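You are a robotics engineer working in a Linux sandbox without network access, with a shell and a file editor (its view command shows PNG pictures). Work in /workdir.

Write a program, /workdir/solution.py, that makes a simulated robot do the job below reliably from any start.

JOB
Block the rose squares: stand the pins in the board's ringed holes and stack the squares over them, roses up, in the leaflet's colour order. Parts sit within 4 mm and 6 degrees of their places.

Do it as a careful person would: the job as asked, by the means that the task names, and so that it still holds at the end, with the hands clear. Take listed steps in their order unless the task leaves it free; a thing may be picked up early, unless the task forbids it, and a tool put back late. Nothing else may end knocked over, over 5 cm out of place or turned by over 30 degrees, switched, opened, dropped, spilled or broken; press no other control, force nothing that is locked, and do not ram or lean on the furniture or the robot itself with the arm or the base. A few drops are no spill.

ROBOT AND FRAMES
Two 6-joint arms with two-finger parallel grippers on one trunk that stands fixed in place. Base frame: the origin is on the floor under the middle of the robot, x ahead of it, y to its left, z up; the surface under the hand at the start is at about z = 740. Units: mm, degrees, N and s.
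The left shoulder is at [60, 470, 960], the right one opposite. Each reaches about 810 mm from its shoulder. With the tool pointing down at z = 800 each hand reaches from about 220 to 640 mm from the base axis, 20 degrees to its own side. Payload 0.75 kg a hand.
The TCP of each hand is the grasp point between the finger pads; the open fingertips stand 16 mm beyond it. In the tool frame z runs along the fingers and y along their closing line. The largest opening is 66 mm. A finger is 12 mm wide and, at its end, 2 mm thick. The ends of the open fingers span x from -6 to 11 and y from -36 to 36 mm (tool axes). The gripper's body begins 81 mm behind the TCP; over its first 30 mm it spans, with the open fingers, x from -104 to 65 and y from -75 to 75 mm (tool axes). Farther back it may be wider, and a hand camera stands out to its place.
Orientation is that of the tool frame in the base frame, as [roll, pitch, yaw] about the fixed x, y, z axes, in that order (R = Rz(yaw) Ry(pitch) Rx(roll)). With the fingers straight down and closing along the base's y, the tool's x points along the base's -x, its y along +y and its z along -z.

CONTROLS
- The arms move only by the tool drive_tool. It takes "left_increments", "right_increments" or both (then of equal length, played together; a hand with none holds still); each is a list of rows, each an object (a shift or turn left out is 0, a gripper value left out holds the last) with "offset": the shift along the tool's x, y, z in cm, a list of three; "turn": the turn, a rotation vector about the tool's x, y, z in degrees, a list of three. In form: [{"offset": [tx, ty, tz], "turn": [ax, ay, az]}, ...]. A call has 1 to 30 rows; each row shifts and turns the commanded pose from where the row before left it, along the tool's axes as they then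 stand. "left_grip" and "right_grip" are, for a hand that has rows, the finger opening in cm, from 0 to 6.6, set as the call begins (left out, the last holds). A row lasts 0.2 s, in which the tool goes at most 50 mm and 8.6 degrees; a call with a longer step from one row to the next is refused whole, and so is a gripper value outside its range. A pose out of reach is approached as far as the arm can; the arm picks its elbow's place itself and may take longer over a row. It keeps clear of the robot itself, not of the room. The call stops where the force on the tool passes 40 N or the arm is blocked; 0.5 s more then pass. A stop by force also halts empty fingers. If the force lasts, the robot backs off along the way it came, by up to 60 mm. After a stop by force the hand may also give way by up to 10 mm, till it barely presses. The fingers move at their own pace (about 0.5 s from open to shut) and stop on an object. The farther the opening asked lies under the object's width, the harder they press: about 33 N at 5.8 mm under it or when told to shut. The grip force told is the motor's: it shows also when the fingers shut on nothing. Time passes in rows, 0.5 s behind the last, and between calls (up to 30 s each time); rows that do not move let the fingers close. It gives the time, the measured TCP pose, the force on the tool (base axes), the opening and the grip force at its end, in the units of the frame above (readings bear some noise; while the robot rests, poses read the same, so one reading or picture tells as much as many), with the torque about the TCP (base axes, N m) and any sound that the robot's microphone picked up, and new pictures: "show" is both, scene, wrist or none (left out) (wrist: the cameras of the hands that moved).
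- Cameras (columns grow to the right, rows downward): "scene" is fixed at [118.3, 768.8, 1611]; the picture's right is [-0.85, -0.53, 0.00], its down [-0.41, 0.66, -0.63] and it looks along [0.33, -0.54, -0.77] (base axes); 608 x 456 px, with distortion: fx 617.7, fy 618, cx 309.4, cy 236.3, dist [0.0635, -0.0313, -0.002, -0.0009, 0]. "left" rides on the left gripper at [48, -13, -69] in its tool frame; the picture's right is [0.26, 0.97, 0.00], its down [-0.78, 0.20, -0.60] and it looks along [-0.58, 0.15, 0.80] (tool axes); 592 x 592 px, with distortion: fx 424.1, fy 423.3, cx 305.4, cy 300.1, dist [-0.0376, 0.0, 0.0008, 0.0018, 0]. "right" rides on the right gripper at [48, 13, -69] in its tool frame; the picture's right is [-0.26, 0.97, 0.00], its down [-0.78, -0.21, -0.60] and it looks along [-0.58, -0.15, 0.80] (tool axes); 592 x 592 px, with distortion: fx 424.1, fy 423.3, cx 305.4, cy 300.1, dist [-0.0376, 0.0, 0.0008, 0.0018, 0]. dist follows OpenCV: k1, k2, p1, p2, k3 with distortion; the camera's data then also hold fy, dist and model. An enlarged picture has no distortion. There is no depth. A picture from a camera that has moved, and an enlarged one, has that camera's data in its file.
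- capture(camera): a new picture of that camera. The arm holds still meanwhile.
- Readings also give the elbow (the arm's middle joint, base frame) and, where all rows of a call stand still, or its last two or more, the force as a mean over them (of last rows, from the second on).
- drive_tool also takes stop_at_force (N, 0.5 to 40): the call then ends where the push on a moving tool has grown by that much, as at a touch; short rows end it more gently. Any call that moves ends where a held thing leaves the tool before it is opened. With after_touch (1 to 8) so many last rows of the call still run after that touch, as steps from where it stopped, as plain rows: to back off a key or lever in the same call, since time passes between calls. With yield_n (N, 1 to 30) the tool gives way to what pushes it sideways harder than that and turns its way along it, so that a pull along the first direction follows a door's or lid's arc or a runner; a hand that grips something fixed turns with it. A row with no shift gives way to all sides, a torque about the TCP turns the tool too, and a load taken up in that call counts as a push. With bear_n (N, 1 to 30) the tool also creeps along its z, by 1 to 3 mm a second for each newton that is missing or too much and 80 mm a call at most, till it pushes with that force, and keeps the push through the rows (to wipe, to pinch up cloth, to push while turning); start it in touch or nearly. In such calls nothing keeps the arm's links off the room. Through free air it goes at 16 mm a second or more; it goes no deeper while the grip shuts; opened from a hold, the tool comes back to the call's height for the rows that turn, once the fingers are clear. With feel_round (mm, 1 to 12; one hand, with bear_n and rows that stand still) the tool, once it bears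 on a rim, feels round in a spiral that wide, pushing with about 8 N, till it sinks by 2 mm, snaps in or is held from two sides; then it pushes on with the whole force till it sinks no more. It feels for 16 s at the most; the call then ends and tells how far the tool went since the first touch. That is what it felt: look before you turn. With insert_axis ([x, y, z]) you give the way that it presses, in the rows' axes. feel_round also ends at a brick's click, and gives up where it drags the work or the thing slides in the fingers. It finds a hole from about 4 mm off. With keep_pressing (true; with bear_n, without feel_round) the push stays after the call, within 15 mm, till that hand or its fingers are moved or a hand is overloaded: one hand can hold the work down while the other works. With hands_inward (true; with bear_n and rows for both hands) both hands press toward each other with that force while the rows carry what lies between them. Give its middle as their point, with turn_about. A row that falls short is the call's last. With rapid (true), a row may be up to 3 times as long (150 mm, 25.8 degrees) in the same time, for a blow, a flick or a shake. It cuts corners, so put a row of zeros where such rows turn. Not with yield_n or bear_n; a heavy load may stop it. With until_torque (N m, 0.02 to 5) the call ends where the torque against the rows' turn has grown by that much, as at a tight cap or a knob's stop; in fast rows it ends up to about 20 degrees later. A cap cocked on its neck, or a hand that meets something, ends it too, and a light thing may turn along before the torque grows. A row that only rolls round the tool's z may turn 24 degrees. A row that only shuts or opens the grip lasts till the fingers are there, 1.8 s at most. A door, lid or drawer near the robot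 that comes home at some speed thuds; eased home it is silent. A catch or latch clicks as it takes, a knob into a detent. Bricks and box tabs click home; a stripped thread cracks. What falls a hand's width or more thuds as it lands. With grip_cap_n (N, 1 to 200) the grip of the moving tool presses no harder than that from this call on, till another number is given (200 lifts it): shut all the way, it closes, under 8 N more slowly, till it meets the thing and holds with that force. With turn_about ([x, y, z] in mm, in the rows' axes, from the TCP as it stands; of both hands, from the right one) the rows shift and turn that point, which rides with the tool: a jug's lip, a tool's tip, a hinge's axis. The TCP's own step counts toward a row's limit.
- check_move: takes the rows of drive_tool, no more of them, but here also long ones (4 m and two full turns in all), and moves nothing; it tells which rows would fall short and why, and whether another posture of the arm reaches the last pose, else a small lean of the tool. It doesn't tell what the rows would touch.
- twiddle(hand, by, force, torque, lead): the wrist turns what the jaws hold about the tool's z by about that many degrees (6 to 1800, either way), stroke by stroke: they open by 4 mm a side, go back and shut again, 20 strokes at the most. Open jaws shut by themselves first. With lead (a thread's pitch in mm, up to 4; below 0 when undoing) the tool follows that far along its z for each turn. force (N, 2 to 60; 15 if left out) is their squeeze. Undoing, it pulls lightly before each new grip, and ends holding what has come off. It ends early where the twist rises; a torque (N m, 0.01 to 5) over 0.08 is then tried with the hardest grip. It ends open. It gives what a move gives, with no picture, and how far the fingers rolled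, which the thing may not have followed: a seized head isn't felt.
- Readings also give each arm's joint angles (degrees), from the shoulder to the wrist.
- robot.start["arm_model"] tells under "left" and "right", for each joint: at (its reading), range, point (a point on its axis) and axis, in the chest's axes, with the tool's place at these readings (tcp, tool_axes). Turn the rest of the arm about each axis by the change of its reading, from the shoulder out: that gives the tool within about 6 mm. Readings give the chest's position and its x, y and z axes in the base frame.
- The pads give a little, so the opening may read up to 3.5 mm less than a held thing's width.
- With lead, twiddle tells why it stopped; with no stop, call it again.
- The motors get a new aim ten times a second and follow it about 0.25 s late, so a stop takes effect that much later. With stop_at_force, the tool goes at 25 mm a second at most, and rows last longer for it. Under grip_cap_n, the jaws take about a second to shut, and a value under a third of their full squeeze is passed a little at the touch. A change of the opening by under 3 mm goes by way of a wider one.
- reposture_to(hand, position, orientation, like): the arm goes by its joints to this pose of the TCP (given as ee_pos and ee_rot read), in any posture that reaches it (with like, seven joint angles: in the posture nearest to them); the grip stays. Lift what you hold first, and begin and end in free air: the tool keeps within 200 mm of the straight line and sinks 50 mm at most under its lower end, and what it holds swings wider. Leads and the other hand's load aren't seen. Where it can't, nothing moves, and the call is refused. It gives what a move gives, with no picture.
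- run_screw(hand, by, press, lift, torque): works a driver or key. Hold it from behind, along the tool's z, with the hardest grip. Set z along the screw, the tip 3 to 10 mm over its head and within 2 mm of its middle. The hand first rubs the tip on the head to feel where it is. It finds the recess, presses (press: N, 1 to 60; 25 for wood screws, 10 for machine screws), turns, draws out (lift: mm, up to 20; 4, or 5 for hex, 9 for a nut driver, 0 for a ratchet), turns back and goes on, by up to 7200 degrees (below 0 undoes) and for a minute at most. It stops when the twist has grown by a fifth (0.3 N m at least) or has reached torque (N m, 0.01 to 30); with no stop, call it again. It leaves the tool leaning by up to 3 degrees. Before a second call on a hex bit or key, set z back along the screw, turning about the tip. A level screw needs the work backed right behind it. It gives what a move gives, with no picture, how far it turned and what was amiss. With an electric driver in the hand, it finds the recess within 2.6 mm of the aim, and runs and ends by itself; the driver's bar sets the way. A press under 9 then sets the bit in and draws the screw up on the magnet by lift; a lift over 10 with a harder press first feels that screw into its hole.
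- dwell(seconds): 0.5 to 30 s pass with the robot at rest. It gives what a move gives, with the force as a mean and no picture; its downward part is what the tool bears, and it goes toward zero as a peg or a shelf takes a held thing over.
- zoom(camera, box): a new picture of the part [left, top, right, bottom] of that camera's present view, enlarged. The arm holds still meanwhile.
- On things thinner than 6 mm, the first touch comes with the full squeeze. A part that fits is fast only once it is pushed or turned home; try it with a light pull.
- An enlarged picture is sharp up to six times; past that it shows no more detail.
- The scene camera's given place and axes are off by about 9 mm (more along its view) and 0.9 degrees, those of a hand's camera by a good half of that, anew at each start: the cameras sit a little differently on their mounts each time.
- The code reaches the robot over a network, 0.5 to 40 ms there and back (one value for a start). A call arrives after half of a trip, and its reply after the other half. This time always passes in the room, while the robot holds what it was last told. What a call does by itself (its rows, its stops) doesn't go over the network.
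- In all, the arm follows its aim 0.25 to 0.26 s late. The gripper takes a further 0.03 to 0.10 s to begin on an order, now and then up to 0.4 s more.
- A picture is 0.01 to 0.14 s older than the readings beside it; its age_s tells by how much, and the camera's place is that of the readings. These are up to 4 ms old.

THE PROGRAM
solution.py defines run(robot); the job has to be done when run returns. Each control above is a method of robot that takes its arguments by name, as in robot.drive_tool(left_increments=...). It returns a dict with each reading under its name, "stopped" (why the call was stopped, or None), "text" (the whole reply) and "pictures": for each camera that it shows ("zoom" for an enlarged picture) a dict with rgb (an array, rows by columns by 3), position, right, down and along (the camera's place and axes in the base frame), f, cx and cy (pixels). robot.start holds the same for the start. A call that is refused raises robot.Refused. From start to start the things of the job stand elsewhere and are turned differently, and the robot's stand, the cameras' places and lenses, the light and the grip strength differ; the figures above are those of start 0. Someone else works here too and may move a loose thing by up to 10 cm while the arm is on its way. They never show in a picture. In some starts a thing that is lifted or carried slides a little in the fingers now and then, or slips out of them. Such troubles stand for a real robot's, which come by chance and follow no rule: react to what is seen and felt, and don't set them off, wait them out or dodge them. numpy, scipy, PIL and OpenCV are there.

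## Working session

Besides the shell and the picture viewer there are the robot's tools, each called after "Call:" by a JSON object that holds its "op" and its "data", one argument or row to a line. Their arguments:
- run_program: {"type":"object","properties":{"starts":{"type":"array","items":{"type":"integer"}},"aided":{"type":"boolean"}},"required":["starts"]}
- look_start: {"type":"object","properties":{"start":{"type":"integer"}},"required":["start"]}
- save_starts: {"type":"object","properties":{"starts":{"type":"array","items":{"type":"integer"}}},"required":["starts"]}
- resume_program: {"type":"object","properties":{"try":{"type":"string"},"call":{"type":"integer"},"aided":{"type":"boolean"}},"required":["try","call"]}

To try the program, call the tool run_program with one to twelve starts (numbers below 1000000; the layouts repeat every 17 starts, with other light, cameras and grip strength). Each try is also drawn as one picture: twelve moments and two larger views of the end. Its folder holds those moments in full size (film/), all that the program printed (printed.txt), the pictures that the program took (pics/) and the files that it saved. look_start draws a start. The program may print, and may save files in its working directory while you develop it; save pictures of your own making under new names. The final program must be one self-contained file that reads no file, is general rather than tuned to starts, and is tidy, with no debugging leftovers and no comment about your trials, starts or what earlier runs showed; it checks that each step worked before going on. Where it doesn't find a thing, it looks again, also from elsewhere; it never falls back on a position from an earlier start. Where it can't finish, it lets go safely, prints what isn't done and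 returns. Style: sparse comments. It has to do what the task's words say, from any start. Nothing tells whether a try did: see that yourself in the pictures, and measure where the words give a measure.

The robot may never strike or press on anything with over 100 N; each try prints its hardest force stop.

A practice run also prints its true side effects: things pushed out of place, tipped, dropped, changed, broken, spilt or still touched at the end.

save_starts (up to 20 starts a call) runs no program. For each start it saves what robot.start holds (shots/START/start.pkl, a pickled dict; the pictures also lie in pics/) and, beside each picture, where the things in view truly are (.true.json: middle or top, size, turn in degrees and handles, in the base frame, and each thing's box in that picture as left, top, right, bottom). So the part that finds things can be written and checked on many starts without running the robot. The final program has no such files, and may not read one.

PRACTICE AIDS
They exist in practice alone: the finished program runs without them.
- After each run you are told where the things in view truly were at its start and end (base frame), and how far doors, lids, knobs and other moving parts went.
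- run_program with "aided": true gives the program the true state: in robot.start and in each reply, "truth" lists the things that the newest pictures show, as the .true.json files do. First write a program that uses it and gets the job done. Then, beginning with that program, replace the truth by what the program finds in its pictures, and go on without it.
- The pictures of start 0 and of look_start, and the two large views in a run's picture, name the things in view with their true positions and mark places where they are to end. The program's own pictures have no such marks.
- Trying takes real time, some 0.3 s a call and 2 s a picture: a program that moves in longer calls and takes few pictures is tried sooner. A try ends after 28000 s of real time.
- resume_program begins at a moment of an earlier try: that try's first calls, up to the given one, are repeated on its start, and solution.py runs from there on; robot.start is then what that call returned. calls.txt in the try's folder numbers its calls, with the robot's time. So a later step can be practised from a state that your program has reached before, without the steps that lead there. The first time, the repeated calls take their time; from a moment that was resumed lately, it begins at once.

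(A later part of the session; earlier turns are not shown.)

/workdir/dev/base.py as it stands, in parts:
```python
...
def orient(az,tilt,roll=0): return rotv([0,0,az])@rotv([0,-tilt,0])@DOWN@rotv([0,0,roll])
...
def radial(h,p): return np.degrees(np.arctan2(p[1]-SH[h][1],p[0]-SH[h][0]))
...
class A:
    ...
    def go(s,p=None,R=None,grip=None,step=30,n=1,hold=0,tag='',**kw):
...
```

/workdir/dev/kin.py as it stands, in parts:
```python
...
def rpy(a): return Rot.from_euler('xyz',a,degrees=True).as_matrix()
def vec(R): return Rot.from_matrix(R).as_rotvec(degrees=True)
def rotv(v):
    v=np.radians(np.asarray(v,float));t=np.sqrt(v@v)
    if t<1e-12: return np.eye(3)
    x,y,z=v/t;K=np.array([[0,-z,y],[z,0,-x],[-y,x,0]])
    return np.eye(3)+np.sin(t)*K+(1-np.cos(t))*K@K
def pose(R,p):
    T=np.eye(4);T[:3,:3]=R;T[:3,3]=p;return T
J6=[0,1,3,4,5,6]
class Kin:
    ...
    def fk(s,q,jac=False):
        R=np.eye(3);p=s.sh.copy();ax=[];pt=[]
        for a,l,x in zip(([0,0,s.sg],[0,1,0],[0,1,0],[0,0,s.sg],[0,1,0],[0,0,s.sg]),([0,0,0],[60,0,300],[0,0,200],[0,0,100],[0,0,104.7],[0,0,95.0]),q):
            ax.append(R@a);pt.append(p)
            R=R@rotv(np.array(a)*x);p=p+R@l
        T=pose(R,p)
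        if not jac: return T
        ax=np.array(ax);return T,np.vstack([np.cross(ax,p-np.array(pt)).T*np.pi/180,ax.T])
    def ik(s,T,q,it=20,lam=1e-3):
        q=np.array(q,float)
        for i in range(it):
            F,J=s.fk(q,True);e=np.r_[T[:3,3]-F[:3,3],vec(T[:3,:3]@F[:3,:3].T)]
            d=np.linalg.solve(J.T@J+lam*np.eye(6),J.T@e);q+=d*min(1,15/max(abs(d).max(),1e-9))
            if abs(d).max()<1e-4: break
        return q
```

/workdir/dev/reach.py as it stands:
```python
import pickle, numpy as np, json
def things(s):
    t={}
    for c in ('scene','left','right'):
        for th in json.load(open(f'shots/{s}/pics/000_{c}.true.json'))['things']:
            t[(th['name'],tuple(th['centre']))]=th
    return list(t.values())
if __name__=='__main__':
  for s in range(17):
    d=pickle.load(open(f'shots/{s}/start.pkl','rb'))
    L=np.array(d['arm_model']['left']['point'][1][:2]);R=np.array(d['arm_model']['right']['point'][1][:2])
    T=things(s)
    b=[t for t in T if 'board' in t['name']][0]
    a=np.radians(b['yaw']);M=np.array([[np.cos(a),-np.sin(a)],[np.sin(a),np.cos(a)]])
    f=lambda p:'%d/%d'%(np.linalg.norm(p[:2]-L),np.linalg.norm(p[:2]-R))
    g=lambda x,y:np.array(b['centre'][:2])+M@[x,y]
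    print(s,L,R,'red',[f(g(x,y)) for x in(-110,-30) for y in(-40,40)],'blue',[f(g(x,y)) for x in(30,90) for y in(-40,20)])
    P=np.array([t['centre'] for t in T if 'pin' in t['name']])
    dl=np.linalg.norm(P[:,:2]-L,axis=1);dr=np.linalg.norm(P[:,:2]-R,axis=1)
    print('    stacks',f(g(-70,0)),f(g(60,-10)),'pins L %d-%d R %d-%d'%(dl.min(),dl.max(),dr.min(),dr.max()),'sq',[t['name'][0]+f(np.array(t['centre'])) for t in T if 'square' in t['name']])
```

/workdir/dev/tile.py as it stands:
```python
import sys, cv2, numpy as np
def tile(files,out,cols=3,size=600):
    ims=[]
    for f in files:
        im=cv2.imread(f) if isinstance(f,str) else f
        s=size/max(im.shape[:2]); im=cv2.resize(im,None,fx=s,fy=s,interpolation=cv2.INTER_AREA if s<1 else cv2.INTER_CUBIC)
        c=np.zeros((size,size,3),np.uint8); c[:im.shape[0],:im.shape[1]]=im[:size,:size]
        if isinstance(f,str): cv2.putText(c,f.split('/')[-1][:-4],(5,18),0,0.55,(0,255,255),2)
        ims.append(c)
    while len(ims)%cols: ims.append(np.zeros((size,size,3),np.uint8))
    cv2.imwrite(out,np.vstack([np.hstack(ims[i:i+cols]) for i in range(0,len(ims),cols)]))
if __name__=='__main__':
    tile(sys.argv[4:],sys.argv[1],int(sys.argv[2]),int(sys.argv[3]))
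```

Call:
{"op": "run_program", "data": {
  "starts": [2,4],
  "aided": true
}}

```text
start 2: the program ran to its end; ended at 78 s after 85 calls; force stops 0; side effects: none; picture: runs/005_start2/film.png
truly, at the start (base frame, mm): blocking board middle [528.0, 113.0, 752.0], turned -88.0 degrees; blocking pin middle [362.0, 176.0, 789.0], turned -88.0 degrees; blocking pin middle [398.0, 177.0, 789.0], turned -88.0 degrees; blocking pin middle [364.0, 136.0, 789.0], turned -88.0 degrees; blocking pin middle [400.0, 137.0, 789.0], turned -88.0 degrees; large rose square middle [336.0, 302.0, 747.0], turned -105.0 degrees; large rose square middle [519.0, -113.0, 747.0], turned -70.0 degrees; large rose square middle [504.0, 350.0, 747.0], turned -89.0 degrees; large rose square middle [332.0, -147.0, 747.0], turned 38.0 degrees; blocking pin middle [365.0, 96.0, 789.0], turned -88.0 degrees; blocking pin middle [401.0, 97.0, 789.0], turned -88.0 degrees; blocking pin middle [367.0, 56.0, 789.0], turned -88.0 degrees; blocking pin middle [403.0, 57.0, 789.0], turned -88.0 degrees; small rose square middle [400.0, -299.0, 747.0], turned -82.0 degrees; small rose square middle [374.0, 440.0, 747.0], turned -137.0 degrees; small rose square middle [526.0, -273.0, 747.0], turned -55.0 degrees
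truly, at the end (base frame, mm): blocking board middle [528.0, 113.0, 752.0], turned -88.0 degrees; blocking pin middle [362.0, 176.0, 789.0], turned -88.0 degrees; blocking pin middle [364.0, 136.0, 789.0], turned -88.0 degrees; blocking pin middle [400.0, 137.0, 789.0], turned -88.0 degrees; large rose square middle [336.0, 302.0, 747.0], turned -105.0 degrees; large rose square middle [519.0, -113.0, 747.0], turned -70.0 degrees; large rose square middle [504.0, 350.0, 747.0], turned -89.0 degrees; large rose square middle [332.0, -147.0, 747.0], turned 38.0 degrees; blocking pin middle [365.0, 96.0, 789.0], turned -88.0 degrees; blocking pin middle [401.0, 97.0, 789.0], turned -88.0 degrees; blocking pin middle [367.0, 56.0, 789.0], turned -88.0 degrees; blocking pin middle [403.0, 57.0, 789.0], turned -88.0 degrees; small rose square middle [400.0, -299.0, 747.0], turned -82.0 degrees; small rose square middle [374.0, 440.0, 747.0], turned -137.0 degrees; small rose square middle [526.0, -273.0, 747.0], turned -55.0 degrees; pin block middle [384.0, 117.0, 752.0], turned -88.0 degrees
1.5 -0.4] F [-13.7, 7.7, -4.4] q [31.0, 38.1, 0.0, 64.2, 0.1, 75.0, 4.7] w 65.9 None 1.1s
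big left t 55.9 cmd [489.5  62.8 874.2] err [-1.4  1.8 -7.8] [ 0.7  1.  -0.2] F [-20.4, 20.0, -2.0] q [43.4, 50.1, 0.0, 48.0, 0.2, 74.9, 18.3] w 65.9 None 1.2s
 left t 57.3 cmd [498. 133. 880.] err [ -3.5   1.9 -23.4] [2.  2.5 0. ] F [15.0, -11.7, -3.4] q [37.7, 32.0, 0.0, 86.0, -0.1, 40.2, 0.1] w 65.9 None 0.8s
big right t 59.7 cmd [358.2 -22.3 997.2] err [-2.3 -3.7 -7.8] [-1.1  0.8  0.1] F [-7.5, -12.7, -1.1] q [55.9, 18.7, 0.0, 81.9, 1.2, 53.9, 7.7] w 65.9 None 1.2s
big right t 61.0 cmd [383.7  11.8 969. ] err [-0.8 -3.8 -7.8] [-0.5  0.5 -0.4] F [-11.3, -17.9, -4.7] q [56.2, 35.9, 0.0, 56.9, -0.7, 71.9, 2.6] w 65.9 None 0.9s
big right t 62.6 cmd [349.2 -66.7 950.6] err [ -3.5  -2.5 -19.7] [-2.1  1.4  0.4] F [9.8, 14.3, 0.5] q [54.3, 18.7, 0.0, 91.4, 0.8, 53.1, 8.0] w 65.9 None 0.9s
big right t 63.9 cmd [377.3 -65.1 996.5] err [ -2.2  -2.9 -10.1] [-0.8  0.7  0.2] F [-8.8, -10.5, -5.5] q [52.4, 18.7, 0.0, 80.8, -1.5, 62.3, 18.6] w 65.9 None 0.6s
big right t 65.7 cmd [341.2  -6.6 918.8] err [-1.4 -5.9 -7.9] [-1.   0.6 -0.1] F [-7.2, -13.4, 0.5] q [59.1, 27.9, 0.0, 80.7, -1.7, 54.2, 18.9] w 65.9 None 1.4s
big right t 67.4 cmd [365.1  17.5 962.5] err [-2.4 -2.  -7.6] [-0.9  0.7 -0. ] F [-10.8, -16.6, -4.2] q [58.0, 30.2, 0.0, 69.1, 0.3, 59.1, -8.1] w 65.9 None 1.4s
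big right t 68.8 cmd [365.6  14.1 920.1] err [-2.3 -0.3 -8.5] [-1.1  0.7 -0.2] F [3.9, 6.1, 3.7] q [57.1, 30.3, 0.0, 78.5, 3.3, 46.4, -12.7] w 65.9 None 0.6s
big right t 70.3 cmd [387.7 -41.9 938.1] err [ -4.9  -2.4 -24.6] [-2.3  1.7  0.4] F [-1.3, -1.2, -7.3] q [53.1, 30.2, 0.0, 75.4, -0.7, 62.0, 2.6] w 65.9 None 1.0s
big right t 71.9 cmd [417.4 -51.5 974.8] err [ -3.   -1.9 -29.8] [-2.4  2.4  0.3] F [0.5, 2.4, -8.9] q [49.9, 29.8, 0.0, 70.2, -0.9, 65.2, 19.9] w 65.9 None 0.9s
big right t 73.4 cmd [331.5 -49.6 999.9] err [  0.7  -0.9 -22.1] [-2.3  1.6 -0.4] F [8.7, 12.5, 0.3] q [58.4, 13.3, 0.0, 92.0, -4.5, 50.1, 14.0] w 65.9 None 0.8s
big right t 75.2 cmd [402.5 -17.  936.3] err [-3.7 -2.6 -8.2] [-0.6  0.6 -0.1] F [-11.5, -14.8, -2.0] q [52.9, 34.3, 0.0, 65.8, 0.5, 65.4, -3.7] w 65.9 None 1.2s
big right t 76.5 cmd [363.5 -32.3 912.8] err [ -1.4  -4.8 -24. ] [-2.2  1.5 -0.1] F [10.6, 13.6, -3.0] q [56.2, 26.2, 0.0, 88.9, -4.4, 44.4, 5.7] w 65.9 None 0.9s
 right t 77.9 cmd [380. -40. 900.] err [ -4.5  -3.5 -23. ] [-2.1  1.8 -0. ] F [8.9, 14.6, -4.2] q [53.5, 23.4, 0.0, 100.1, 0.0, 24.3, 0.2] w 65.9 None 0.7s

start 4: the program ran to its end; ended at 79 s after 85 calls; force stops 0; side effects: none; picture: runs/005_start4/film.png
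truly, at the start (base frame, mm): blocking board middle [582.0, 178.0, 752.0], turned -84.0 degrees; blocking pin middle [356.0, 182.0, 789.0], turned -83.0 degrees; blocking pin middle [392.0, 187.0, 789.0], turned -83.0 degrees; blocking pin middle [362.0, 142.0, 789.0], turned -83.0 degrees; blocking pin middle [397.0, 147.0, 789.0], turned -83.0 degrees; large rose square middle [494.0, 411.0, 747.0], turned -86.0 degrees; large rose square middle [605.0, -42.0, 747.0], turned -80.0 degrees; large rose square middle [634.0, 394.0, 747.0], turned -107.0 degrees; large rose square middle [405.0, -37.0, 747.0], turned -98.0 degrees; blocking pin middle [367.0, 103.0, 789.0], turned -83.0 degrees; blocking pin middle [402.0, 107.0, 789.0], turned -83.0 degrees; blocking pin middle [372.0, 63.0, 789.0], turned -83.0 degrees; blocking pin middle [407.0, 68.0, 789.0], turned -83.0 degrees; small rose square middle [457.0, -197.0, 747.0], turned -129.0 degrees; small rose square middle [366.0, 452.0, 747.0], turned 177.0 degrees; small rose square middle [678.0, -234.0, 747.0], turned 73.0 degrees
truly, at the end (base frame, mm): blocking board middle [582.0, 178.0, 752.0], turned -84.0 degrees; blocking pin middle [356.0, 182.0, 789.0], turned -83.0 degrees; blocking pin middle [392.0, 187.0, 789.0], turned -83.0 degrees; blocking pin middle [362.0, 142.0, 789.0], turned -83.0 degrees; blocking pin middle [397.0, 147.0, 789.0], turned -83.0 degrees; large rose square middle [494.0, 411.0, 747.0], turned -86.0 degrees; large rose square middle [605.0, -42.0, 747.0], turned -80.0 degrees; large rose square middle [634.0, 394.0, 747.0], turned -107.0 degrees; large rose square middle [405.0, -37.0, 747.0], turned -98.0 degrees; blocking pin middle [367.0, 103.0, 789.0],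 turned -83.0 degrees; blocking pin middle [402.0, 107.0, 789.0], turned -83.0 degrees; blocking pin middle [372.0, 63.0, 789.0], turned -83.0 degrees; blocking pin middle [407.0, 68.0, 789.0], turned -83.0 degrees; small rose square middle [366.0, 452.0, 747.0], turned 177.0 degrees; small rose square middle [678.0, -234.0, 747.0], turned 73.0 degrees; pin block middle [383.0, 125.0, 752.0], turned -83.0 degrees
 -0.2] F [-20.6, 7.8, -1.8] q [22.5, 41.7, 0.0, 56.5, -0.1, 78.5, 5.1] w 66.0 None 1.1s
big left t 56.8 cmd [543.5 127.8 874.2] err [-2.5  2.6 -9.7] [ 0.7  1.1 -0.2] F [-19.6, 14.4, -1.0] q [35.2, 49.8, 0.0, 48.9, 0.1, 74.2, 18.2] w 66.0 None 1.2s
 left t 58.0 cmd [552. 198. 880.] err [ -5.9   1.2 -26.8] [1.6 2.7 0.1] F [15.7, -9.3, -3.9] q [29.2, 33.6, 0.0, 83.8, -0.3, 40.7, 0.5] w 66.0 None 0.8s
big right t 60.4 cmd [358.2 -22.3 997.2] err [-2.6 -4.6 -9.1] [-1.3  0.8  0.2] F [-8.8, -14.2, -2.2] q [56.0, 18.7, 0.0, 82.1, 1.2, 53.9, 7.6] w 66.0 None 1.3s
big right t 61.7 cmd [383.7  11.8 969. ] err [ 0.2 -2.9 -7.5] [-0.6  0.7 -0.3] F [-13.8, -20.8, -6.8] q [56.1, 36.3, 0.0, 56.0, -0.5, 72.4, 2.4] w 66.0 None 0.8s
big right t 63.3 cmd [349.2 -66.7 950.6] err [ -1.5  -1.1 -19.5] [-2.1  1.5 -0.1] F [11.0, 15.6, 0.6] q [54.2, 19.1, 0.0, 90.7, 0.8, 53.4, 8.4] w 66.0 None 1.0s
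big right t 64.7 cmd [377.3 -65.1 996.5] err [ -2.8   0.1 -10. ] [-0.9  0.9  0.2] F [-9.3, -11.8, -6.0] q [52.8, 19.1, 0.0, 80.0, -1.6, 62.9, 19.0] w 66.0 None 0.8s
big right t 66.4 cmd [341.2  -6.6 918.8] err [-1.5 -5.3 -8.3] [-1.2  0.6 -0.2] F [-5.5, -11.9, 0.8] q [59.2, 28.0, 0.0, 80.5, -1.9, 54.4, 19.2] w 66.0 None 1.1s
big right t 68.2 cmd [365.1  17.5 962.5] err [-3.4 -3.7 -9.1] [-0.7  0.6  0.1] F [-11.5, -17.3, -4.8] q [57.9, 29.7, 0.0, 70.3, 0.4, 58.2, -8.3] w 66.0 None 1.1s
big right t 69.5 cmd [365.6  14.1 920.1] err [-2.  -0.3 -5.1] [-0.6  0.5  0. ] F [1.8, 5.8, 6.4] q [57.0, 29.8, 0.0, 78.7, 3.6, 46.1, -13.1] w 66.0 None 0.8s
big right t 71.1 cmd [387.7 -41.9 938.1] err [ -3.8  -2.8 -23. ] [-1.8  1.4  0.3] F [-3.9, -5.4, -7.3] q [52.9, 29.9, 0.0, 75.8, -0.6, 61.5, 2.4] w 66.0 None 0.7s
big right t 72.7 cmd [417.4 -51.5 974.8] err [ -3.2  -1.5 -30.3] [-2.3  2.3  0.5] F [-1.3, -1.2, -8.4] q [49.9, 29.7, 0.0, 70.5, -0.9, 64.8, 19.8] w 66.0 None 1.0s
big right t 74.3 cmd [331.5 -49.6 999.9] err [  2.4  -0.4 -20. ] [-2.2  1.4 -0.3] F [9.9, 15.8, 1.9] q [58.2, 13.4, 0.0, 91.6, -4.4, 50.3, 13.7] w 66.0 None 0.9s
big right t 76.0 cmd [402.5 -17.  936.3] err [-2.3 -3.2 -9.1] [-0.8  0.6 -0.1] F [-14.0, -17.0, -3.2] q [52.7, 34.5, 0.0, 65.6, 0.5, 65.5, -3.8] w 66.0 None 1.1s
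big right t 77.4 cmd [363.5 -32.3 912.8] err [ -0.2  -4.4 -21.1] [-2.2  1.6  0.1] F [11.8, 14.4, -2.3] q [56.1, 26.2, 0.0, 88.2, -4.0, 45.2, 5.2] w 66.0 None 0.8s
 right t 78.8 cmd [380. -40. 900.] err [ -3.   -2.1 -21.6] [-2.   1.6  0.1] F [8.6, 14.2, -4.1] q [53.4, 23.5, 0.0, 99.7, 0.2, 24.4, -0.2] w 66.0 None 0.8s
```

```bash
cd /workdir; ls runs; d=$(ls -d runs/*start2 | tail -1); head -8 $d/printed.txt | cut -c1-200; python3 dev/tile.py dev/t.png 3 592 $(ls $d/pics/*.png | sed -n '4,6p;12p;43,44p')
```

```text
002_start1
003_start0
004_start2
005_start2
005_start4
repo [299.6, -198.2, 987.8] [-180.0, -2.3, -131.8] [48.6, 3.6, 0.0, 99.5, 0.0, 79.3, 0.3] 1.5
repo [493.7, 137.3, 932.4] [-179.7, 13.4, 143.1] [37.4, 31.2, 0.0, 70.1, 0.2, 65.4, 0.4] 2.7
 left t 3.6 cmd [498. 133. 880.] err [ 0.5  0.5 -1.3] [0.4 0.3 0.3] F [2.7, -2.0, 5.3] q [37.5, 34.8, 0.0, 74.6, -0.1, 56.1, 0.3] w 65.9 None 0.7s
big left t 5.4 cmd [509.7 214.1 870.1] err [ -5.    2.  -24.2] [ 1.5  2.3 -0.4] F [17.9, -10.9, -4.0] q [29.8, 33.2, 0.0, 83.5, -0.1, 54.6, 18.6] w 65.9 None 1.2s
big left t 7.2 cmd [497.3 192.  888.6] err [ -3.5   4.3 -14.4] [ 0.9  1.5 -0. ] F [-9.1, 6.7, -3.0] q [32.2, 33.4, 0.0, 77.0, 0.1, 64.7, 47.0] w 65.9 None 1.3s
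big left t 9.1 cmd [543.5 139.9 883.1] err [-2.9  2.6 -7.6] [0.6 0.9 0.3] F [-19.2, 13.1, 0.2] q [34.3, 43.5, 0.0, 59.1, 0.0, 66.1, 19.8] w 65.9 None 0.9s
big left t 10.7 cmd [501.5  67.1 888.2] err [ -0.5   3.  -10. ] [ 0.9  0.6 -0.2] F [-20.0, 18.7, -3.1] q [42.3, 50.5, 0.0, 45.0, -0.2, 76.6, 23.4] w 65.9 None 1.1s
big left t 12.6 cmd [543.1  93.5 894. ] err [ -4.5   1.8 -31.3] [2.1 2.3 0. ] F [16.3, -14.5, -4.4] q [38.2, 44.4, 0.0, 61.4, -0.3, 54.7, -9.0] w 65.9 None 1.3s
```

View /workdir/dev/t.png

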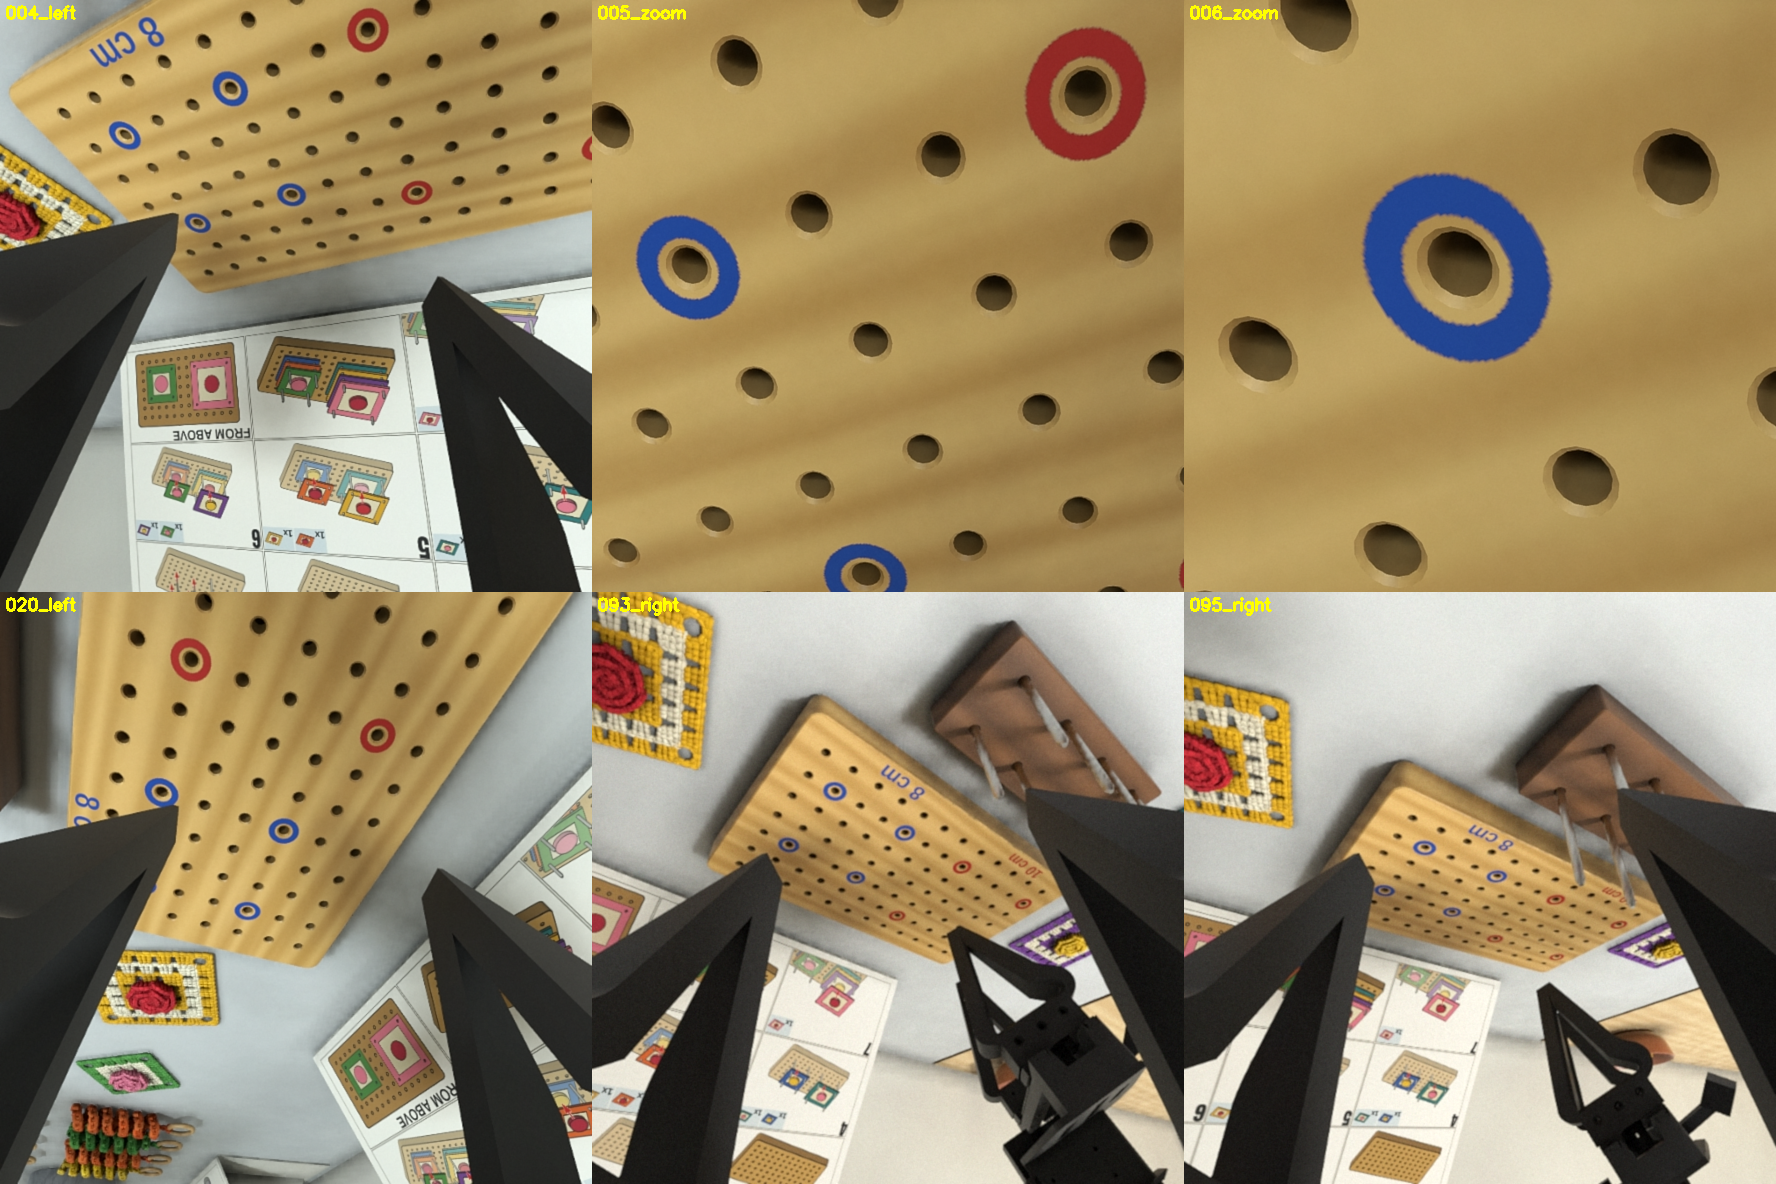

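```bash
cd /workdir; cat > dev/vis0.py <<'E'
import numpy as np, cv2
from kin import *
def inv(T):
    return pose(T[:3,:3].T,-T[:3,:3].T@T[:3,3])
def apply(T,P): return np.asarray(P,float)@T[:3,:3].T+T[:3,3]
class View:
    def __init__(s,pic):
        s.rgb=np.ascontiguousarray(pic['rgb'])
        R=np.array([pic['right'],pic['down'],pic['along']],float).T
        u,_,v=np.linalg.svd(R);s.T=pose(u@v,pic['position'])
        s.K=np.array([[pic['f'],0,pic['cx']],[0,pic.get('fy',pic['f']),pic['cy']],[0,0,1.]])
        s.dist=np.array(pic.get('dist',np.zeros(5)),float)
    def px(s,P):
        P=np.asarray(P,float);z=np.maximum(P[...,2],1e-3);x=P[...,0]/z;y=P[...,1]/z
        k1,k2,p1,p2,k3=s.dist;r=np.minimum(x*x+y*y,2.0);g=1+r*(k1+r*(k2+r*k3))
        return np.stack([s.K[0,0]*(x*g+2*p1*x*y+p2*(r+2*x*x))+s.K[0,2],s.K[1,1]*(y*g+p1*(r+2*y*y)+2*p2*x*y)+s.K[1,2]],-1)
    def ray(s,uv):
        n=cv2.undistortPoints(np.asarray(uv,float).reshape(-1,1,2),s.K,s.dist).reshape(-1,2)
        return np.c_[n,np.ones(len(n))]
    def flat(s,C,hx,hy,k):
        xs=np.arange(-hx*k,hx*k+1)/k;ys=np.arange(-hy*k,hy*k+1)/k
        P=xs[None,:,None]*C[:3,0]+ys[:,None,None]*C[:3,1]+C[:3,3]
        uv=s.px(P).astype(np.float32)
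        return cv2.remap(s.rgb,uv[...,0],uv[...,1],cv2.INTER_LINEAR,borderValue=0)
GRID=np.array([[x,y,0.] for x in range(-110,111,20) for y in range(-60,61,20)])
RED=np.array([[x,y,0.] for x in(-110,-30) for y in(-40,40)]);BLUE=np.array([[x,y,0.] for x in(30,90) for y in(-40,20)])
def pnp(v,P,uv,C):
    rv,tv=cv2.solvePnPRefineLM(P,uv,v.K,v.dist,cv2.Rodrigues(C[:3,:3])[0],C[:3,3].copy().reshape(3,1))
    return pose(cv2.Rodrigues(rv)[0],tv.ravel())
def holes(v,C,win):
    k=3;im=v.flat(C,130,80,k).astype(np.float32);g=np.log(im[...,0]+im[...,1]+8)
    y,x=np.mgrid[-18:19,-18:19]/k;r=np.hypot(x,y)
    a=(r<2.6).astype(np.float32);b=((r>3.2)&(r<4.4)).astype(np.float32)
    f=cv2.filter2D(g,-1,b/b.sum()-a/a.sum())
    P=[];uv=[];w=int(win*k)
    for p in GRID:
        i,j=int((p[1]+80)*k),int((p[0]+130)*k)
        s=f[i-w:i+w+1,j-w:j+w+1];u,t=np.unravel_index(s.argmax(),s.shape)
        if s[u,t]<0.25 or min(u,t)==0 or max(u,t)==2*w: continue
        i+=u-w;j+=t-w
        an=np.arange(16)*np.pi/8;rr=np.arange(1.2,4.6,0.1)
        prof=cv2.remap(g,(j+k*np.outer(np.cos(an),rr)).astype(np.float32),(i+k*np.outer(np.sin(an),rr)).astype(np.float32),cv2.INTER_LINEAR)
        out=prof[:,-6:].mean(1)
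        if out.max()-out.min()>0.45: continue
        prof=np.exp(prof-out[:,None]);d=np.maximum(np.diff(prof,axis=1),0)**3
        e=(d*(rr[:-1]+.05)).sum(1)/(d.sum(1)+1e-12)
        c=np.linalg.lstsq(np.c_[np.cos(an),np.sin(an),np.ones(16)],e,rcond=None)[0]
        P.append(p-[0,0,.7]);uv.append(v.px(apply(C,[j/k-130+c[0],i/k-80+c[1],0])))
    return np.array(P),np.array(uv)
def rings(v,C):
    k=1.5;im=cv2.GaussianBlur(v.flat(C,200,150,k).astype(np.float32),(0,0),.8)+6
    out=[]
    for m in ((im[...,0]>2.3*im[...,1])&(im[...,0]>50),(im[...,2]>1.5*im[...,0])&(im[...,2]>45)):
        n,l,st,c=cv2.connectedComponentsWithStats(m.astype(np.uint8))
        out.append([c[i]/k-[200,150] for i in range(1,n) if 10<st[i,2]/k<22 and 10<st[i,3]/k<22 and st[i,4]/k/k>50 and not m[int(c[i,1]),int(c[i,0])]])
    return out
def board(v,C):
    rs=rings(v,C);best=(0,)
    for a,M in zip(rs,(RED,BLUE)):
        for p in a:
            for m in M:
                d=p-m[:2];pr=[(mm,pp) for aa,MM in zip(rs,(RED,BLUE)) for pp in aa for mm in MM if np.linalg.norm(pp-d-mm[:2])<16]
                if len(pr)-np.linalg.norm(d)/100>best[0]: best=(len(pr)-np.linalg.norm(d)/100,pr)
    if best[0]<2.2: return None
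    P=np.array([m for m,p in best[1]]);uv=v.px(apply(C,[[*p,0] for m,p in best[1]]))
    C=pnp(v,P,uv,C)
    for win in(4,2,1.5):
        P,uv=holes(v,C,win)
        if len(P)<12: return None
        for it in range(3):
            C=pnp(v,P,uv,C);e=np.linalg.norm(v.px(apply(C,P))-uv,axis=1);ok=e<max(3*np.median(e),.5);P,uv=P[ok],uv[ok]
    return C,len(P),np.median(e)
E
cat > dev/a2.py <<'E'
import pickle,sys; sys.path.insert(0,'dev')
from vis0 import *
from reach import things
from scipy.optimize import least_squares
np.set_printoptions(precision=2,suppress=True,linewidth=200)
for run,s in(('005_start2',2),('005_start4',4)):
  L=pickle.load(open(f'runs/{run}/log.pkl','rb'))
  b=[t for t in things(s) if 'board' in t['name']][0]
  B=pose(rotv([0,0,b['yaw']]),[*b['centre'][:2],765])
  D=[];qp={}
  for e in L:
    if e['kind']=='move': m=e
    elif e['box'] is None:
        h=m['h'];K=Kin(h);r=m['r'];q=np.array(r[h+'_joint angles'])[J6]
        Tm=pose(rpy(r[h+'_ee_rot']),r[h+'_ee_pos'])
        qm=K.ik(Tm,q);qc=K.ik(pose(m['R'],m['p']),q)
        v=View(e['pic']);res=board(v,inv(v.T)@B)
        if res is None: Tt=None
        else: Tt=B@inv(res[0])
        D.append(dict(h=h,qm=qm,qc=qc,dq=qm-qp.get(h,qm),Tc=v.T,Tt=Tt,Tm=Tm,n=res and res[1:]));qp[h]=qm
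        if s==2 and Tt is not None: print(h[0],res[1],'%.2f'%res[2],Tt[:3,3]-v.T[:3,3],vec(Tt[:3,:3]@v.T[:3,:3].T),'lead',qc-qm,np.sign(D[-1]['dq']).astype(int))
  pickle.dump(D,open(f'dev/D{s}.pkl','wb'))
E
python3 dev/a2.py
```

```text
l 64 0.12 [-14.08  -3.     3.98] [-2.82 -2.    1.02] lead [ 0.01 -0.41  0.55  0.2  -0.64 -0.37] [0 0 0 0 0 0]
l 42 0.10 [-13.17  -6.83   5.21] [-2.28 -2.27  1.1 ] lead [-0.1  -2.64 -0.09  0.08 -0.03  0.22] [-1 -1  1  1 -1  1]
l 53 0.15 [-11.54 -10.68   6.8 ] [-2.52 -2.02  1.01] lead [ 0.21 -1.09 -0.9  -0.04  0.27  0.23] [ 1  1 -1  1  1  1]
l 53 0.11 [-15.01  -5.84   4.77] [-2.67 -2.1   0.93] lead [ 0.05 -0.31 -0.75  0.03 -0.01 -0.24] [ 1  1 -1 -1  1 -1]
l 58 0.12 [-16.1   -5.61   5.47] [-2.97 -1.72  0.91] lead [ 0.12 -0.72 -0.45  0.18  0.11  0.27] [ 1  1 -1 -1  1  1]
l 36 0.11 [-14.34  -1.     3.57] [-2.88 -2.07  1.03] lead [-0.22 -2.92 -0.    0.36 -0.14 -0.34] [-1 -1  1 -1 -1 -1]
l 53 0.10 [-10.6    4.31   3.35] [-2.74 -2.51  0.95] lead [-0.06 -0.28 -1.04 -0.16  0.33 -0.27] [-1  1 -1  1  1 -1]
l 38 0.10 [-14.27  -0.03   3.84] [-3.07 -1.92  1.  ] lead [ 0.22 -2.77 -0.18 -0.3  -0.34  0.31] [ 1 -1  1  1 -1  1]
l 60 0.11 [-11.52   2.13   3.52] [-2.33 -2.67  1.01] lead [-0.13 -2.9   0.11 -0.14  0.06 -0.1 ] [-1 -1  1  1  1 -1]
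l 67 0.12 [-12.38   2.56   3.06] [-2.74 -2.42  0.92] lead [ 0.18 -0.32 -0.69 -0.    0.18  0.2 ] [ 1  1 -1 -1  1  1]
l 47 0.15 [-13.1   -8.39   5.7 ] [-2.38 -2.24  1.03] lead [-0.04 -2.9   0.16 -0.16 -0.29  0.3 ] [-1 -1  1  1 -1  1]
l 18 1.41 [28.16 -7.05 21.11] [-1.53  9.12  1.38] lead [ 0.3  -2.43  0.15 -0.15 -0.13  0.28] [ 1 -1  1 -1 -1 -1]
l 31 0.09 [-11.39   3.36   3.73] [-3.43 -1.74  0.9 ] lead [ 0.13 -0.44 -0.4  -0.07 -0.36  0.03] [ 1  1 -1 -1  1 -1]
l 43 0.14 [-9.41  3.53  4.3 ] [-3.15 -1.98  0.95] lead [-0.1  -2.79  0.31 -0.17 -0.4  -0.04] [-1 -1  1  1  1 -1]
l 75 0.13 [-13.51  -0.95   4.26] [-2.87 -2.03  0.97] lead [-0.07 -2.81  0.22  0.04 -0.25  0.31] [-1 -1  1 -1  1  1]
l 39 0.10 [-12.72   3.59   2.8 ] [-3.06 -2.18  0.89] lead [ 0.04  0.06 -1.38  0.11  0.35  0.31] [ 1  1 -1  1  1  1]
l 41 0.11 [-16.41  -5.24   5.3 ] [-2.96 -1.8   0.87] lead [-0.02 -0.68  0.69  0.11 -0.81 -0.01] [ 1  1 -1  1  1  1]
l 41 0.15 [-13.32   1.67   4.06] [-3.12 -1.98  0.95] lead [ 0.07 -3.47  0.99  0.04 -0.61 -0.2 ] [ 1 -1  1  1 -1 -1]
l 52 0.11 [-12.29   2.46   3.42] [-2.83 -2.31  0.94] lead [-0.22 -2.38 -1.07  0.23  0.74 -0.39] [-1 -1  1 -1 -1 -1]
l 62 0.16 [-14.02  -7.23   5.96] [-2.7  -1.89  1.06] lead [ 0.18 -2.65 -0.02 -0.2  -0.26  0.73] [ 1 -1  1  1 -1  1]
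l 38 0.12 [-13.58   1.04   3.62] [-3.24 -1.8   0.98] lead [ 0.15 -0.34 -0.76 -0.12  0.01  0.17] [ 1  1 -1 -1  1 -1]
l 59 0.14 [-14.27  -3.18   4.92] [-2.94 -1.82  1.03] lead [-0.25 -3.03  0.64  0.11 -0.08  0.21] [-1 -1  1 -1 -1  1]
l 60 0.09 [-13.88  -3.52   4.06] [-2.39 -2.4   0.95] lead [-0.02 -1.69  0.08 -0.09 -0.15  0.43] [-1  1 -1  1  1  1]
l 52 0.13 [-16.05  -4.57   5.28] [-3.07 -1.68  0.92] lead [ 0.1  -0.91  0.33 -0.2  -0.64  0.29] [ 1  1 -1  1 -1  1]
```

```bash
cd /workdir; cat > dev/a3.py <<'E'
import pickle,sys; sys.path.insert(0,'dev')
from vis0 import *
from scipy.optimize import least_squares
np.set_printoptions(precision=2,suppress=True,linewidth=200)
for s in(2,4):
  D=[d for d in pickle.load(open(f'dev/D{s}.pkl','rb')) if d['Tt'] is not None and d['n'][1]<.3 and d['h']=='left']
  K=Kin('left');M=inv(D[0]['Tm'])@D[0]['Tc']
  def tau(q):
      T,J=K.fk(q,True);return (J[2]*180/np.pi)/500
  for name,use in(('off',(0,0)),('off+back',(1,0)),('off+sag',(0,1)),('all',(1,1))):
    def res(x,prior=True):
        o=[]
        for d in D:
            q=d['qm']+x[:6]+use[0]*x[12:18]*np.sign(d['dq'])+use[1]*x[18:24]*tau(d['qm'])
            T=pose(rotv([0,0,x[24]]),[x[25],x[26],0])@K.fk(q)@M@pose(rotv(x[6:9]),x[9:12])
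            o+=list(T[:3,3]-d['Tt'][:3,3])+list(3*vec(T[:3,:3]@d['Tt'][:3,:3].T))
        return np.r_[o,x*np.r_[[.1]*6,[.6]*3,[.1]*3,[.3]*6,[.1]*6,3,.5,.5]] if prior else np.array(o).reshape(-1,6)
    x=least_squares(res,np.zeros(27)).x
    print(s,name,len(D),'rms',res(x,False).std(0)/[1,1,1,3,3,3],'\n    off',x[:6],'cam',x[6:12],'\n    back',x[12:18],'sag',x[18:24],x[24:])
E
python3 dev/a3.py
cat dev/base.py dev/kin.py > solution.py; cat >> solution.py <<'E'
import io,contextlib
def run(robot):
    L=A(robot,'left');K=Kin('left');out=[]
    def meas(r):
        q=np.array(r['left_joint angles'])[J6];return K.ik(pose(rpy(r['left_ee_rot']),r['left_ee_pos']),q)
    for p,t in(([400,130,930],0),([520,110,900],25),([630,50,900],50)):
        p=np.array(p,float);Rm=orient(radial('left',p),t)
        r=robot.reposture_to(hand='left',position=list(map(float,p)),orientation=list(Rot.from_matrix(Rm).as_euler('xyz',degrees=True)))
        L.p,L.R=p,Rm;q0=K.ik(pose(Rm,p),meas(r))
        amp=np.array([.1,.3,.25,.1,.15,.15])
        for k in [0,1,2,3,4,5,6,7,7,7,6,5,4,3,2,1,0,-1,-2,-3,-4,-5,-6,-7,-7,-7,-6,-5,-4,-3,-2,-1,0,1,2,3,4,5,-5,5,-5,0]:
            qc=q0+k*amp;T=K.fk(qc)
            with contextlib.redirect_stdout(io.StringIO()): r=L.go(T[:3,3],T[:3,:3])
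            out.append((t,k,qc-q0,meas(r)-q0,r['left_ft_force']))
    pickle.dump(out,open('hy.pkl','wb'))
E
```

```text
2 off 23 rms [0.31 0.27 0.43 0.08 0.06 0.08] 
    off [ 0.94  0.16 -0.8   1.04 -2.78  0.76] cam [-0.03  0.21  0.15 -0.81 -4.5  -8.65] 
    back [ 0.  0. -0.  0.  0.  0.] sag [-0.  0. -0. -0. -0.  0.] [ 0.91 -3.73  2.35]
2 off+back 23 rms [0.31 0.27 0.35 0.09 0.08 0.08] 
    off [ 0.92  0.06 -0.68  1.03 -2.8   0.77] cam [-0.02  0.19  0.14 -0.91 -4.7  -8.46] 
    back [-0.   -0.   -0.05 -0.01 -0.04 -0.01] sag [ 0. -0.  0.  0. -0.  0.] [ 0.89 -3.65  2.29]
2 off+sag 23 rms [0.31 0.27 0.42 0.08 0.06 0.08] 
    off [ 0.94  0.1  -0.37  1.03 -2.81  0.76] cam [-0.03  0.2   0.15 -0.84 -4.32 -8.96] 
    back [ 0. -0. -0. -0.  0. -0.] sag [ 0.   -0.12  0.78 -0.05 -0.66  0.  ] [ 0.92 -3.75  2.41]
2 all 23 rms [0.3  0.27 0.33 0.09 0.07 0.07] 
    off [ 0.92  0.2  -0.32  1.02 -2.86  0.77] cam [-0.02  0.18  0.14 -0.96 -4.29 -9.12] 
    back [-0.   -0.   -0.05 -0.01 -0.04 -0.01] sag [ 0.    0.02  0.69  0.13 -0.36 -0.  ] [ 0.9  -3.68  2.32]
4 off 23 rms [0.22 0.18 0.33 0.05 0.04 0.04] 
    off [ 0.83  0.31 -0.11 -3.09  0.14 -2.87] cam [ 0.41  0.03  0.13 -0.24 -4.4   6.83] 
    back [ 0. -0.  0.  0. -0. -0.] sag [-0.  0.  0. -0. -0. -0.] [-0.13  0.39 -1.24]
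4 off+back 23 rms [0.22 0.17 0.32 0.05 0.04 0.04] 
    off [ 0.84  0.33 -0.18 -3.09  0.19 -2.87] cam [ 0.41  0.03  0.13 -0.2  -4.53  6.96] 
    back [-0.01  0.01  0.01 -0.01 -0.01 -0.  ] sag [ 0. -0.  0.  0. -0. -0.] [-0.12  0.36 -1.19]
4 off+sag 23 rms [0.2  0.18 0.31 0.06 0.05 0.04] 
    off [ 0.83  0.1  -0.07 -3.09  0.15 -2.86] cam [ 0.42  0.04  0.13 -0.23 -4.58  7.09] 
    back [-0.  0. -0.  0.  0.  0.] sag [-0.   -0.13 -0.   -0.16  0.13 -0.  ] [-0.14  0.44 -1.19]
4 all 23 rms [0.2  0.18 0.31 0.05 0.04 0.04] 
    off [ 0.85  0.11 -0.13 -3.09  0.22 -2.86] cam [ 0.42  0.04  0.13 -0.2  -4.66  7.17] 
    back [-0.01  0.    0.01 -0.01 -0.01 -0.  ] sag [-0.   -0.16  0.04 -0.05  0.22 -0.  ] [-0.12  0.39 -1.13]
```

Call:
{"op": "run_program", "data": {
  "starts": [4]
}}

```text
start 4: the program ran to its end; ended at 101 s after 129 calls; force stops 0; side effects: none; picture: runs/006_start4/film.png
truly, at the start (base frame, mm): blocking board middle [582.0, 178.0, 752.0], turned -84.0 degrees; blocking pin middle [356.0, 182.0, 789.0], turned -83.0 degrees; blocking pin middle [392.0, 187.0, 789.0], turned -83.0 degrees; blocking pin middle [362.0, 142.0, 789.0], turned -83.0 degrees; blocking pin middle [397.0, 147.0, 789.0], turned -83.0 degrees; large rose square middle [494.0, 411.0, 747.0], turned -86.0 degrees; large rose square middle [605.0, -42.0, 747.0], turned -80.0 degrees; large rose square middle [634.0, 394.0, 747.0], turned -107.0 degrees; large rose square middle [405.0, -37.0, 747.0], turned -98.0 degrees; blocking pin middle [367.0, 103.0, 789.0], turned -83.0 degrees; blocking pin middle [402.0, 107.0, 789.0], turned -83.0 degrees; blocking pin middle [372.0, 63.0, 789.0], turned -83.0 degrees; blocking pin middle [407.0, 68.0, 789.0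], turned -83.0 degrees; small rose square middle [457.0, -197.0, 747.0], turned -129.0 degrees; small rose square middle [366.0, 452.0, 747.0], turned 177.0 degrees; small rose square middle [678.0, -234.0, 747.0], turned 73.0 degrees
truly, at the end (base frame, mm): blocking board middle [582.0, 178.0, 752.0], turned -84.0 degrees; blocking pin middle [356.0, 182.0, 789.0], turned -83.0 degrees; blocking pin middle [392.0, 187.0, 789.0], turned -83.0 degrees; blocking pin middle [362.0, 142.0, 789.0], turned -83.0 degrees; blocking pin middle [397.0, 147.0, 789.0], turned -83.0 degrees; large rose square middle [494.0, 411.0, 747.0], turned -86.0 degrees; large rose square middle [605.0, -42.0, 747.0], turned -80.0 degrees; large rose square middle [634.0, 394.0, 747.0], turned -107.0 degrees; large rose square middle [405.0, -37.0, 747.0], turned -98.0 degrees; blocking pin middle [367.0, 103.0, 789.0], turned -83.0 degrees; blocking pin middle [402.0, 107.0, 789.0], turned -83.0 degrees; blocking pin middle [372.0, 63.0, 789.0], turned -83.0 degrees; blocking pin middle [407.0, 68.0, 789.0], turned -83.0 degrees; small rose square middle [457.0, -197.0, 747.0], turned -129.0 degrees; small rose square middle [366.0, 452.0, 747.0], turned 177.0 degrees; small rose square middle [678.0, -234.0, 747.0], turned 73.0 degrees
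```

```bash
cd /workdir; d=$(ls -d runs/*start4 | tail -1); cat > dev/plot.py <<'E'
import numpy as np, cv2
def plot(series,w=300,h=260,title=''):
    im=np.full((h,w,3),255,np.uint8);P=np.vstack([np.c_[x,y] for x,y in series]);lo,hi=P.min(0),P.max(0);hi=np.maximum(hi,lo+1e-6)
    f=lambda x,y:np.c_[20+(np.array(x)-lo[0])/(hi[0]-lo[0])*(w-30),h-20-(np.array(y)-lo[1])/(hi[1]-lo[1])*(h-45)].astype(np.int32)
    for (x,y),c in zip(series,[(200,0,0),(0,0,200),(0,150,0),(0,0,0),(150,0,150)]*9):
        p=f(x,y);cv2.polylines(im,[p],False,c,1,cv2.LINE_AA)
        for a in p: cv2.circle(im,tuple(map(int,a)),2,c,-1)
    cv2.putText(im,'%s y %.2f..%.2f'%(title,lo[1],hi[1]),(3,14),0,.45,(0,0,0),1);cv2.putText(im,'x %.2f..%.2f'%(lo[0],hi[0]),(3,h-4),0,.45,(0,0,0),1)
    return im
E
python3 - <<E
import pickle,sys; sys.path.insert(0,'dev')
from plot import *
o=pickle.load(open('$d/hy.pkl','rb'))
rows=[]
for t in(0,25,50):
    c=np.array([e[2] for e in o if e[0]==t]);m=np.array([e[3] for e in o if e[0]==t])
    rows.append(np.hstack([plot([(c[:38,j],m[:38,j]),(c[37:,j],m[37:,j])],title='t%d j%d'%(t,j)) for j in range(6)]))
cv2.imwrite('dev/t.png',np.vstack(rows))
E
```

```text
(no output)
```

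View /workdir/dev/t.png

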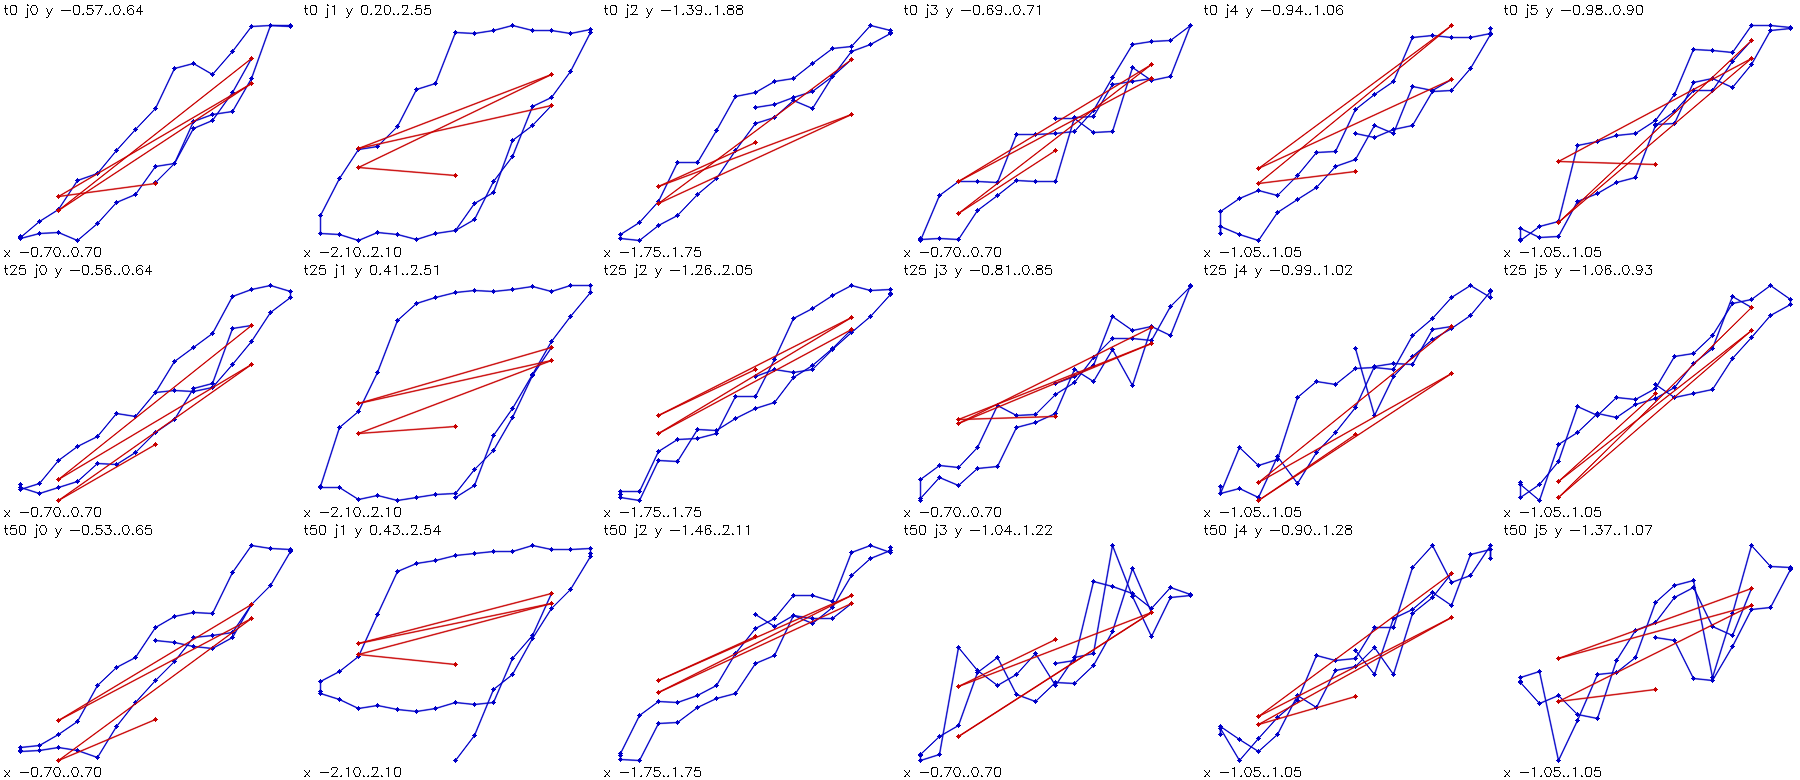

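```bash
cd /workdir; cat dev/base.py dev/kin.py > solution.py; cat >> solution.py <<'E'
import io,contextlib
def run(robot):
    L=A(robot,'left');K=Kin('left');out=[]
    def meas(r):
        q=np.array(r['left_joint angles'])[J6];return K.ik(pose(rpy(r['left_ee_rot']),r['left_ee_pos']),q)
    p=np.array([520,110,900.]);Rm=orient(radial('left',p),25)
    r=robot.reposture_to(hand='left',position=list(map(float,p)),orientation=list(Rot.from_matrix(Rm).as_euler('xyz',degrees=True)))
    L.p,L.R=p,Rm;q0=K.ik(pose(Rm,p),meas(r))
    def go(tag,dq,**kw):
        T=K.fk(q0+dq)
        with contextlib.redirect_stdout(io.StringIO()): r=L.go(T[:3,3],T[:3,:3],**kw)
        out.append((tag,np.array(dq,float),meas(r)-q0,r['left_ft_force'],r['left_ft_torque'],r['time_s']))
    e=np.eye(6)
    for i in range(20): go('zero',0*e[0])
    for i in range(20): go('tiny',e[0]*.005*(i%2))
    for i in range(30): go('waist',e[0]*.04*i)
    for i in range(30): go('pitch',e[0]*1.2+e[4]*.06*i)
    for i in range(24): go('ab',e[0]*2*(i%2),n=3,hold=2)
    for i in range(24): go('ab2',np.array([1,3,2,2,2,2])*(i%2),n=6,hold=3)
    pickle.dump(out,open('hy.pkl','wb'))
E
```

```text
(no output)
```

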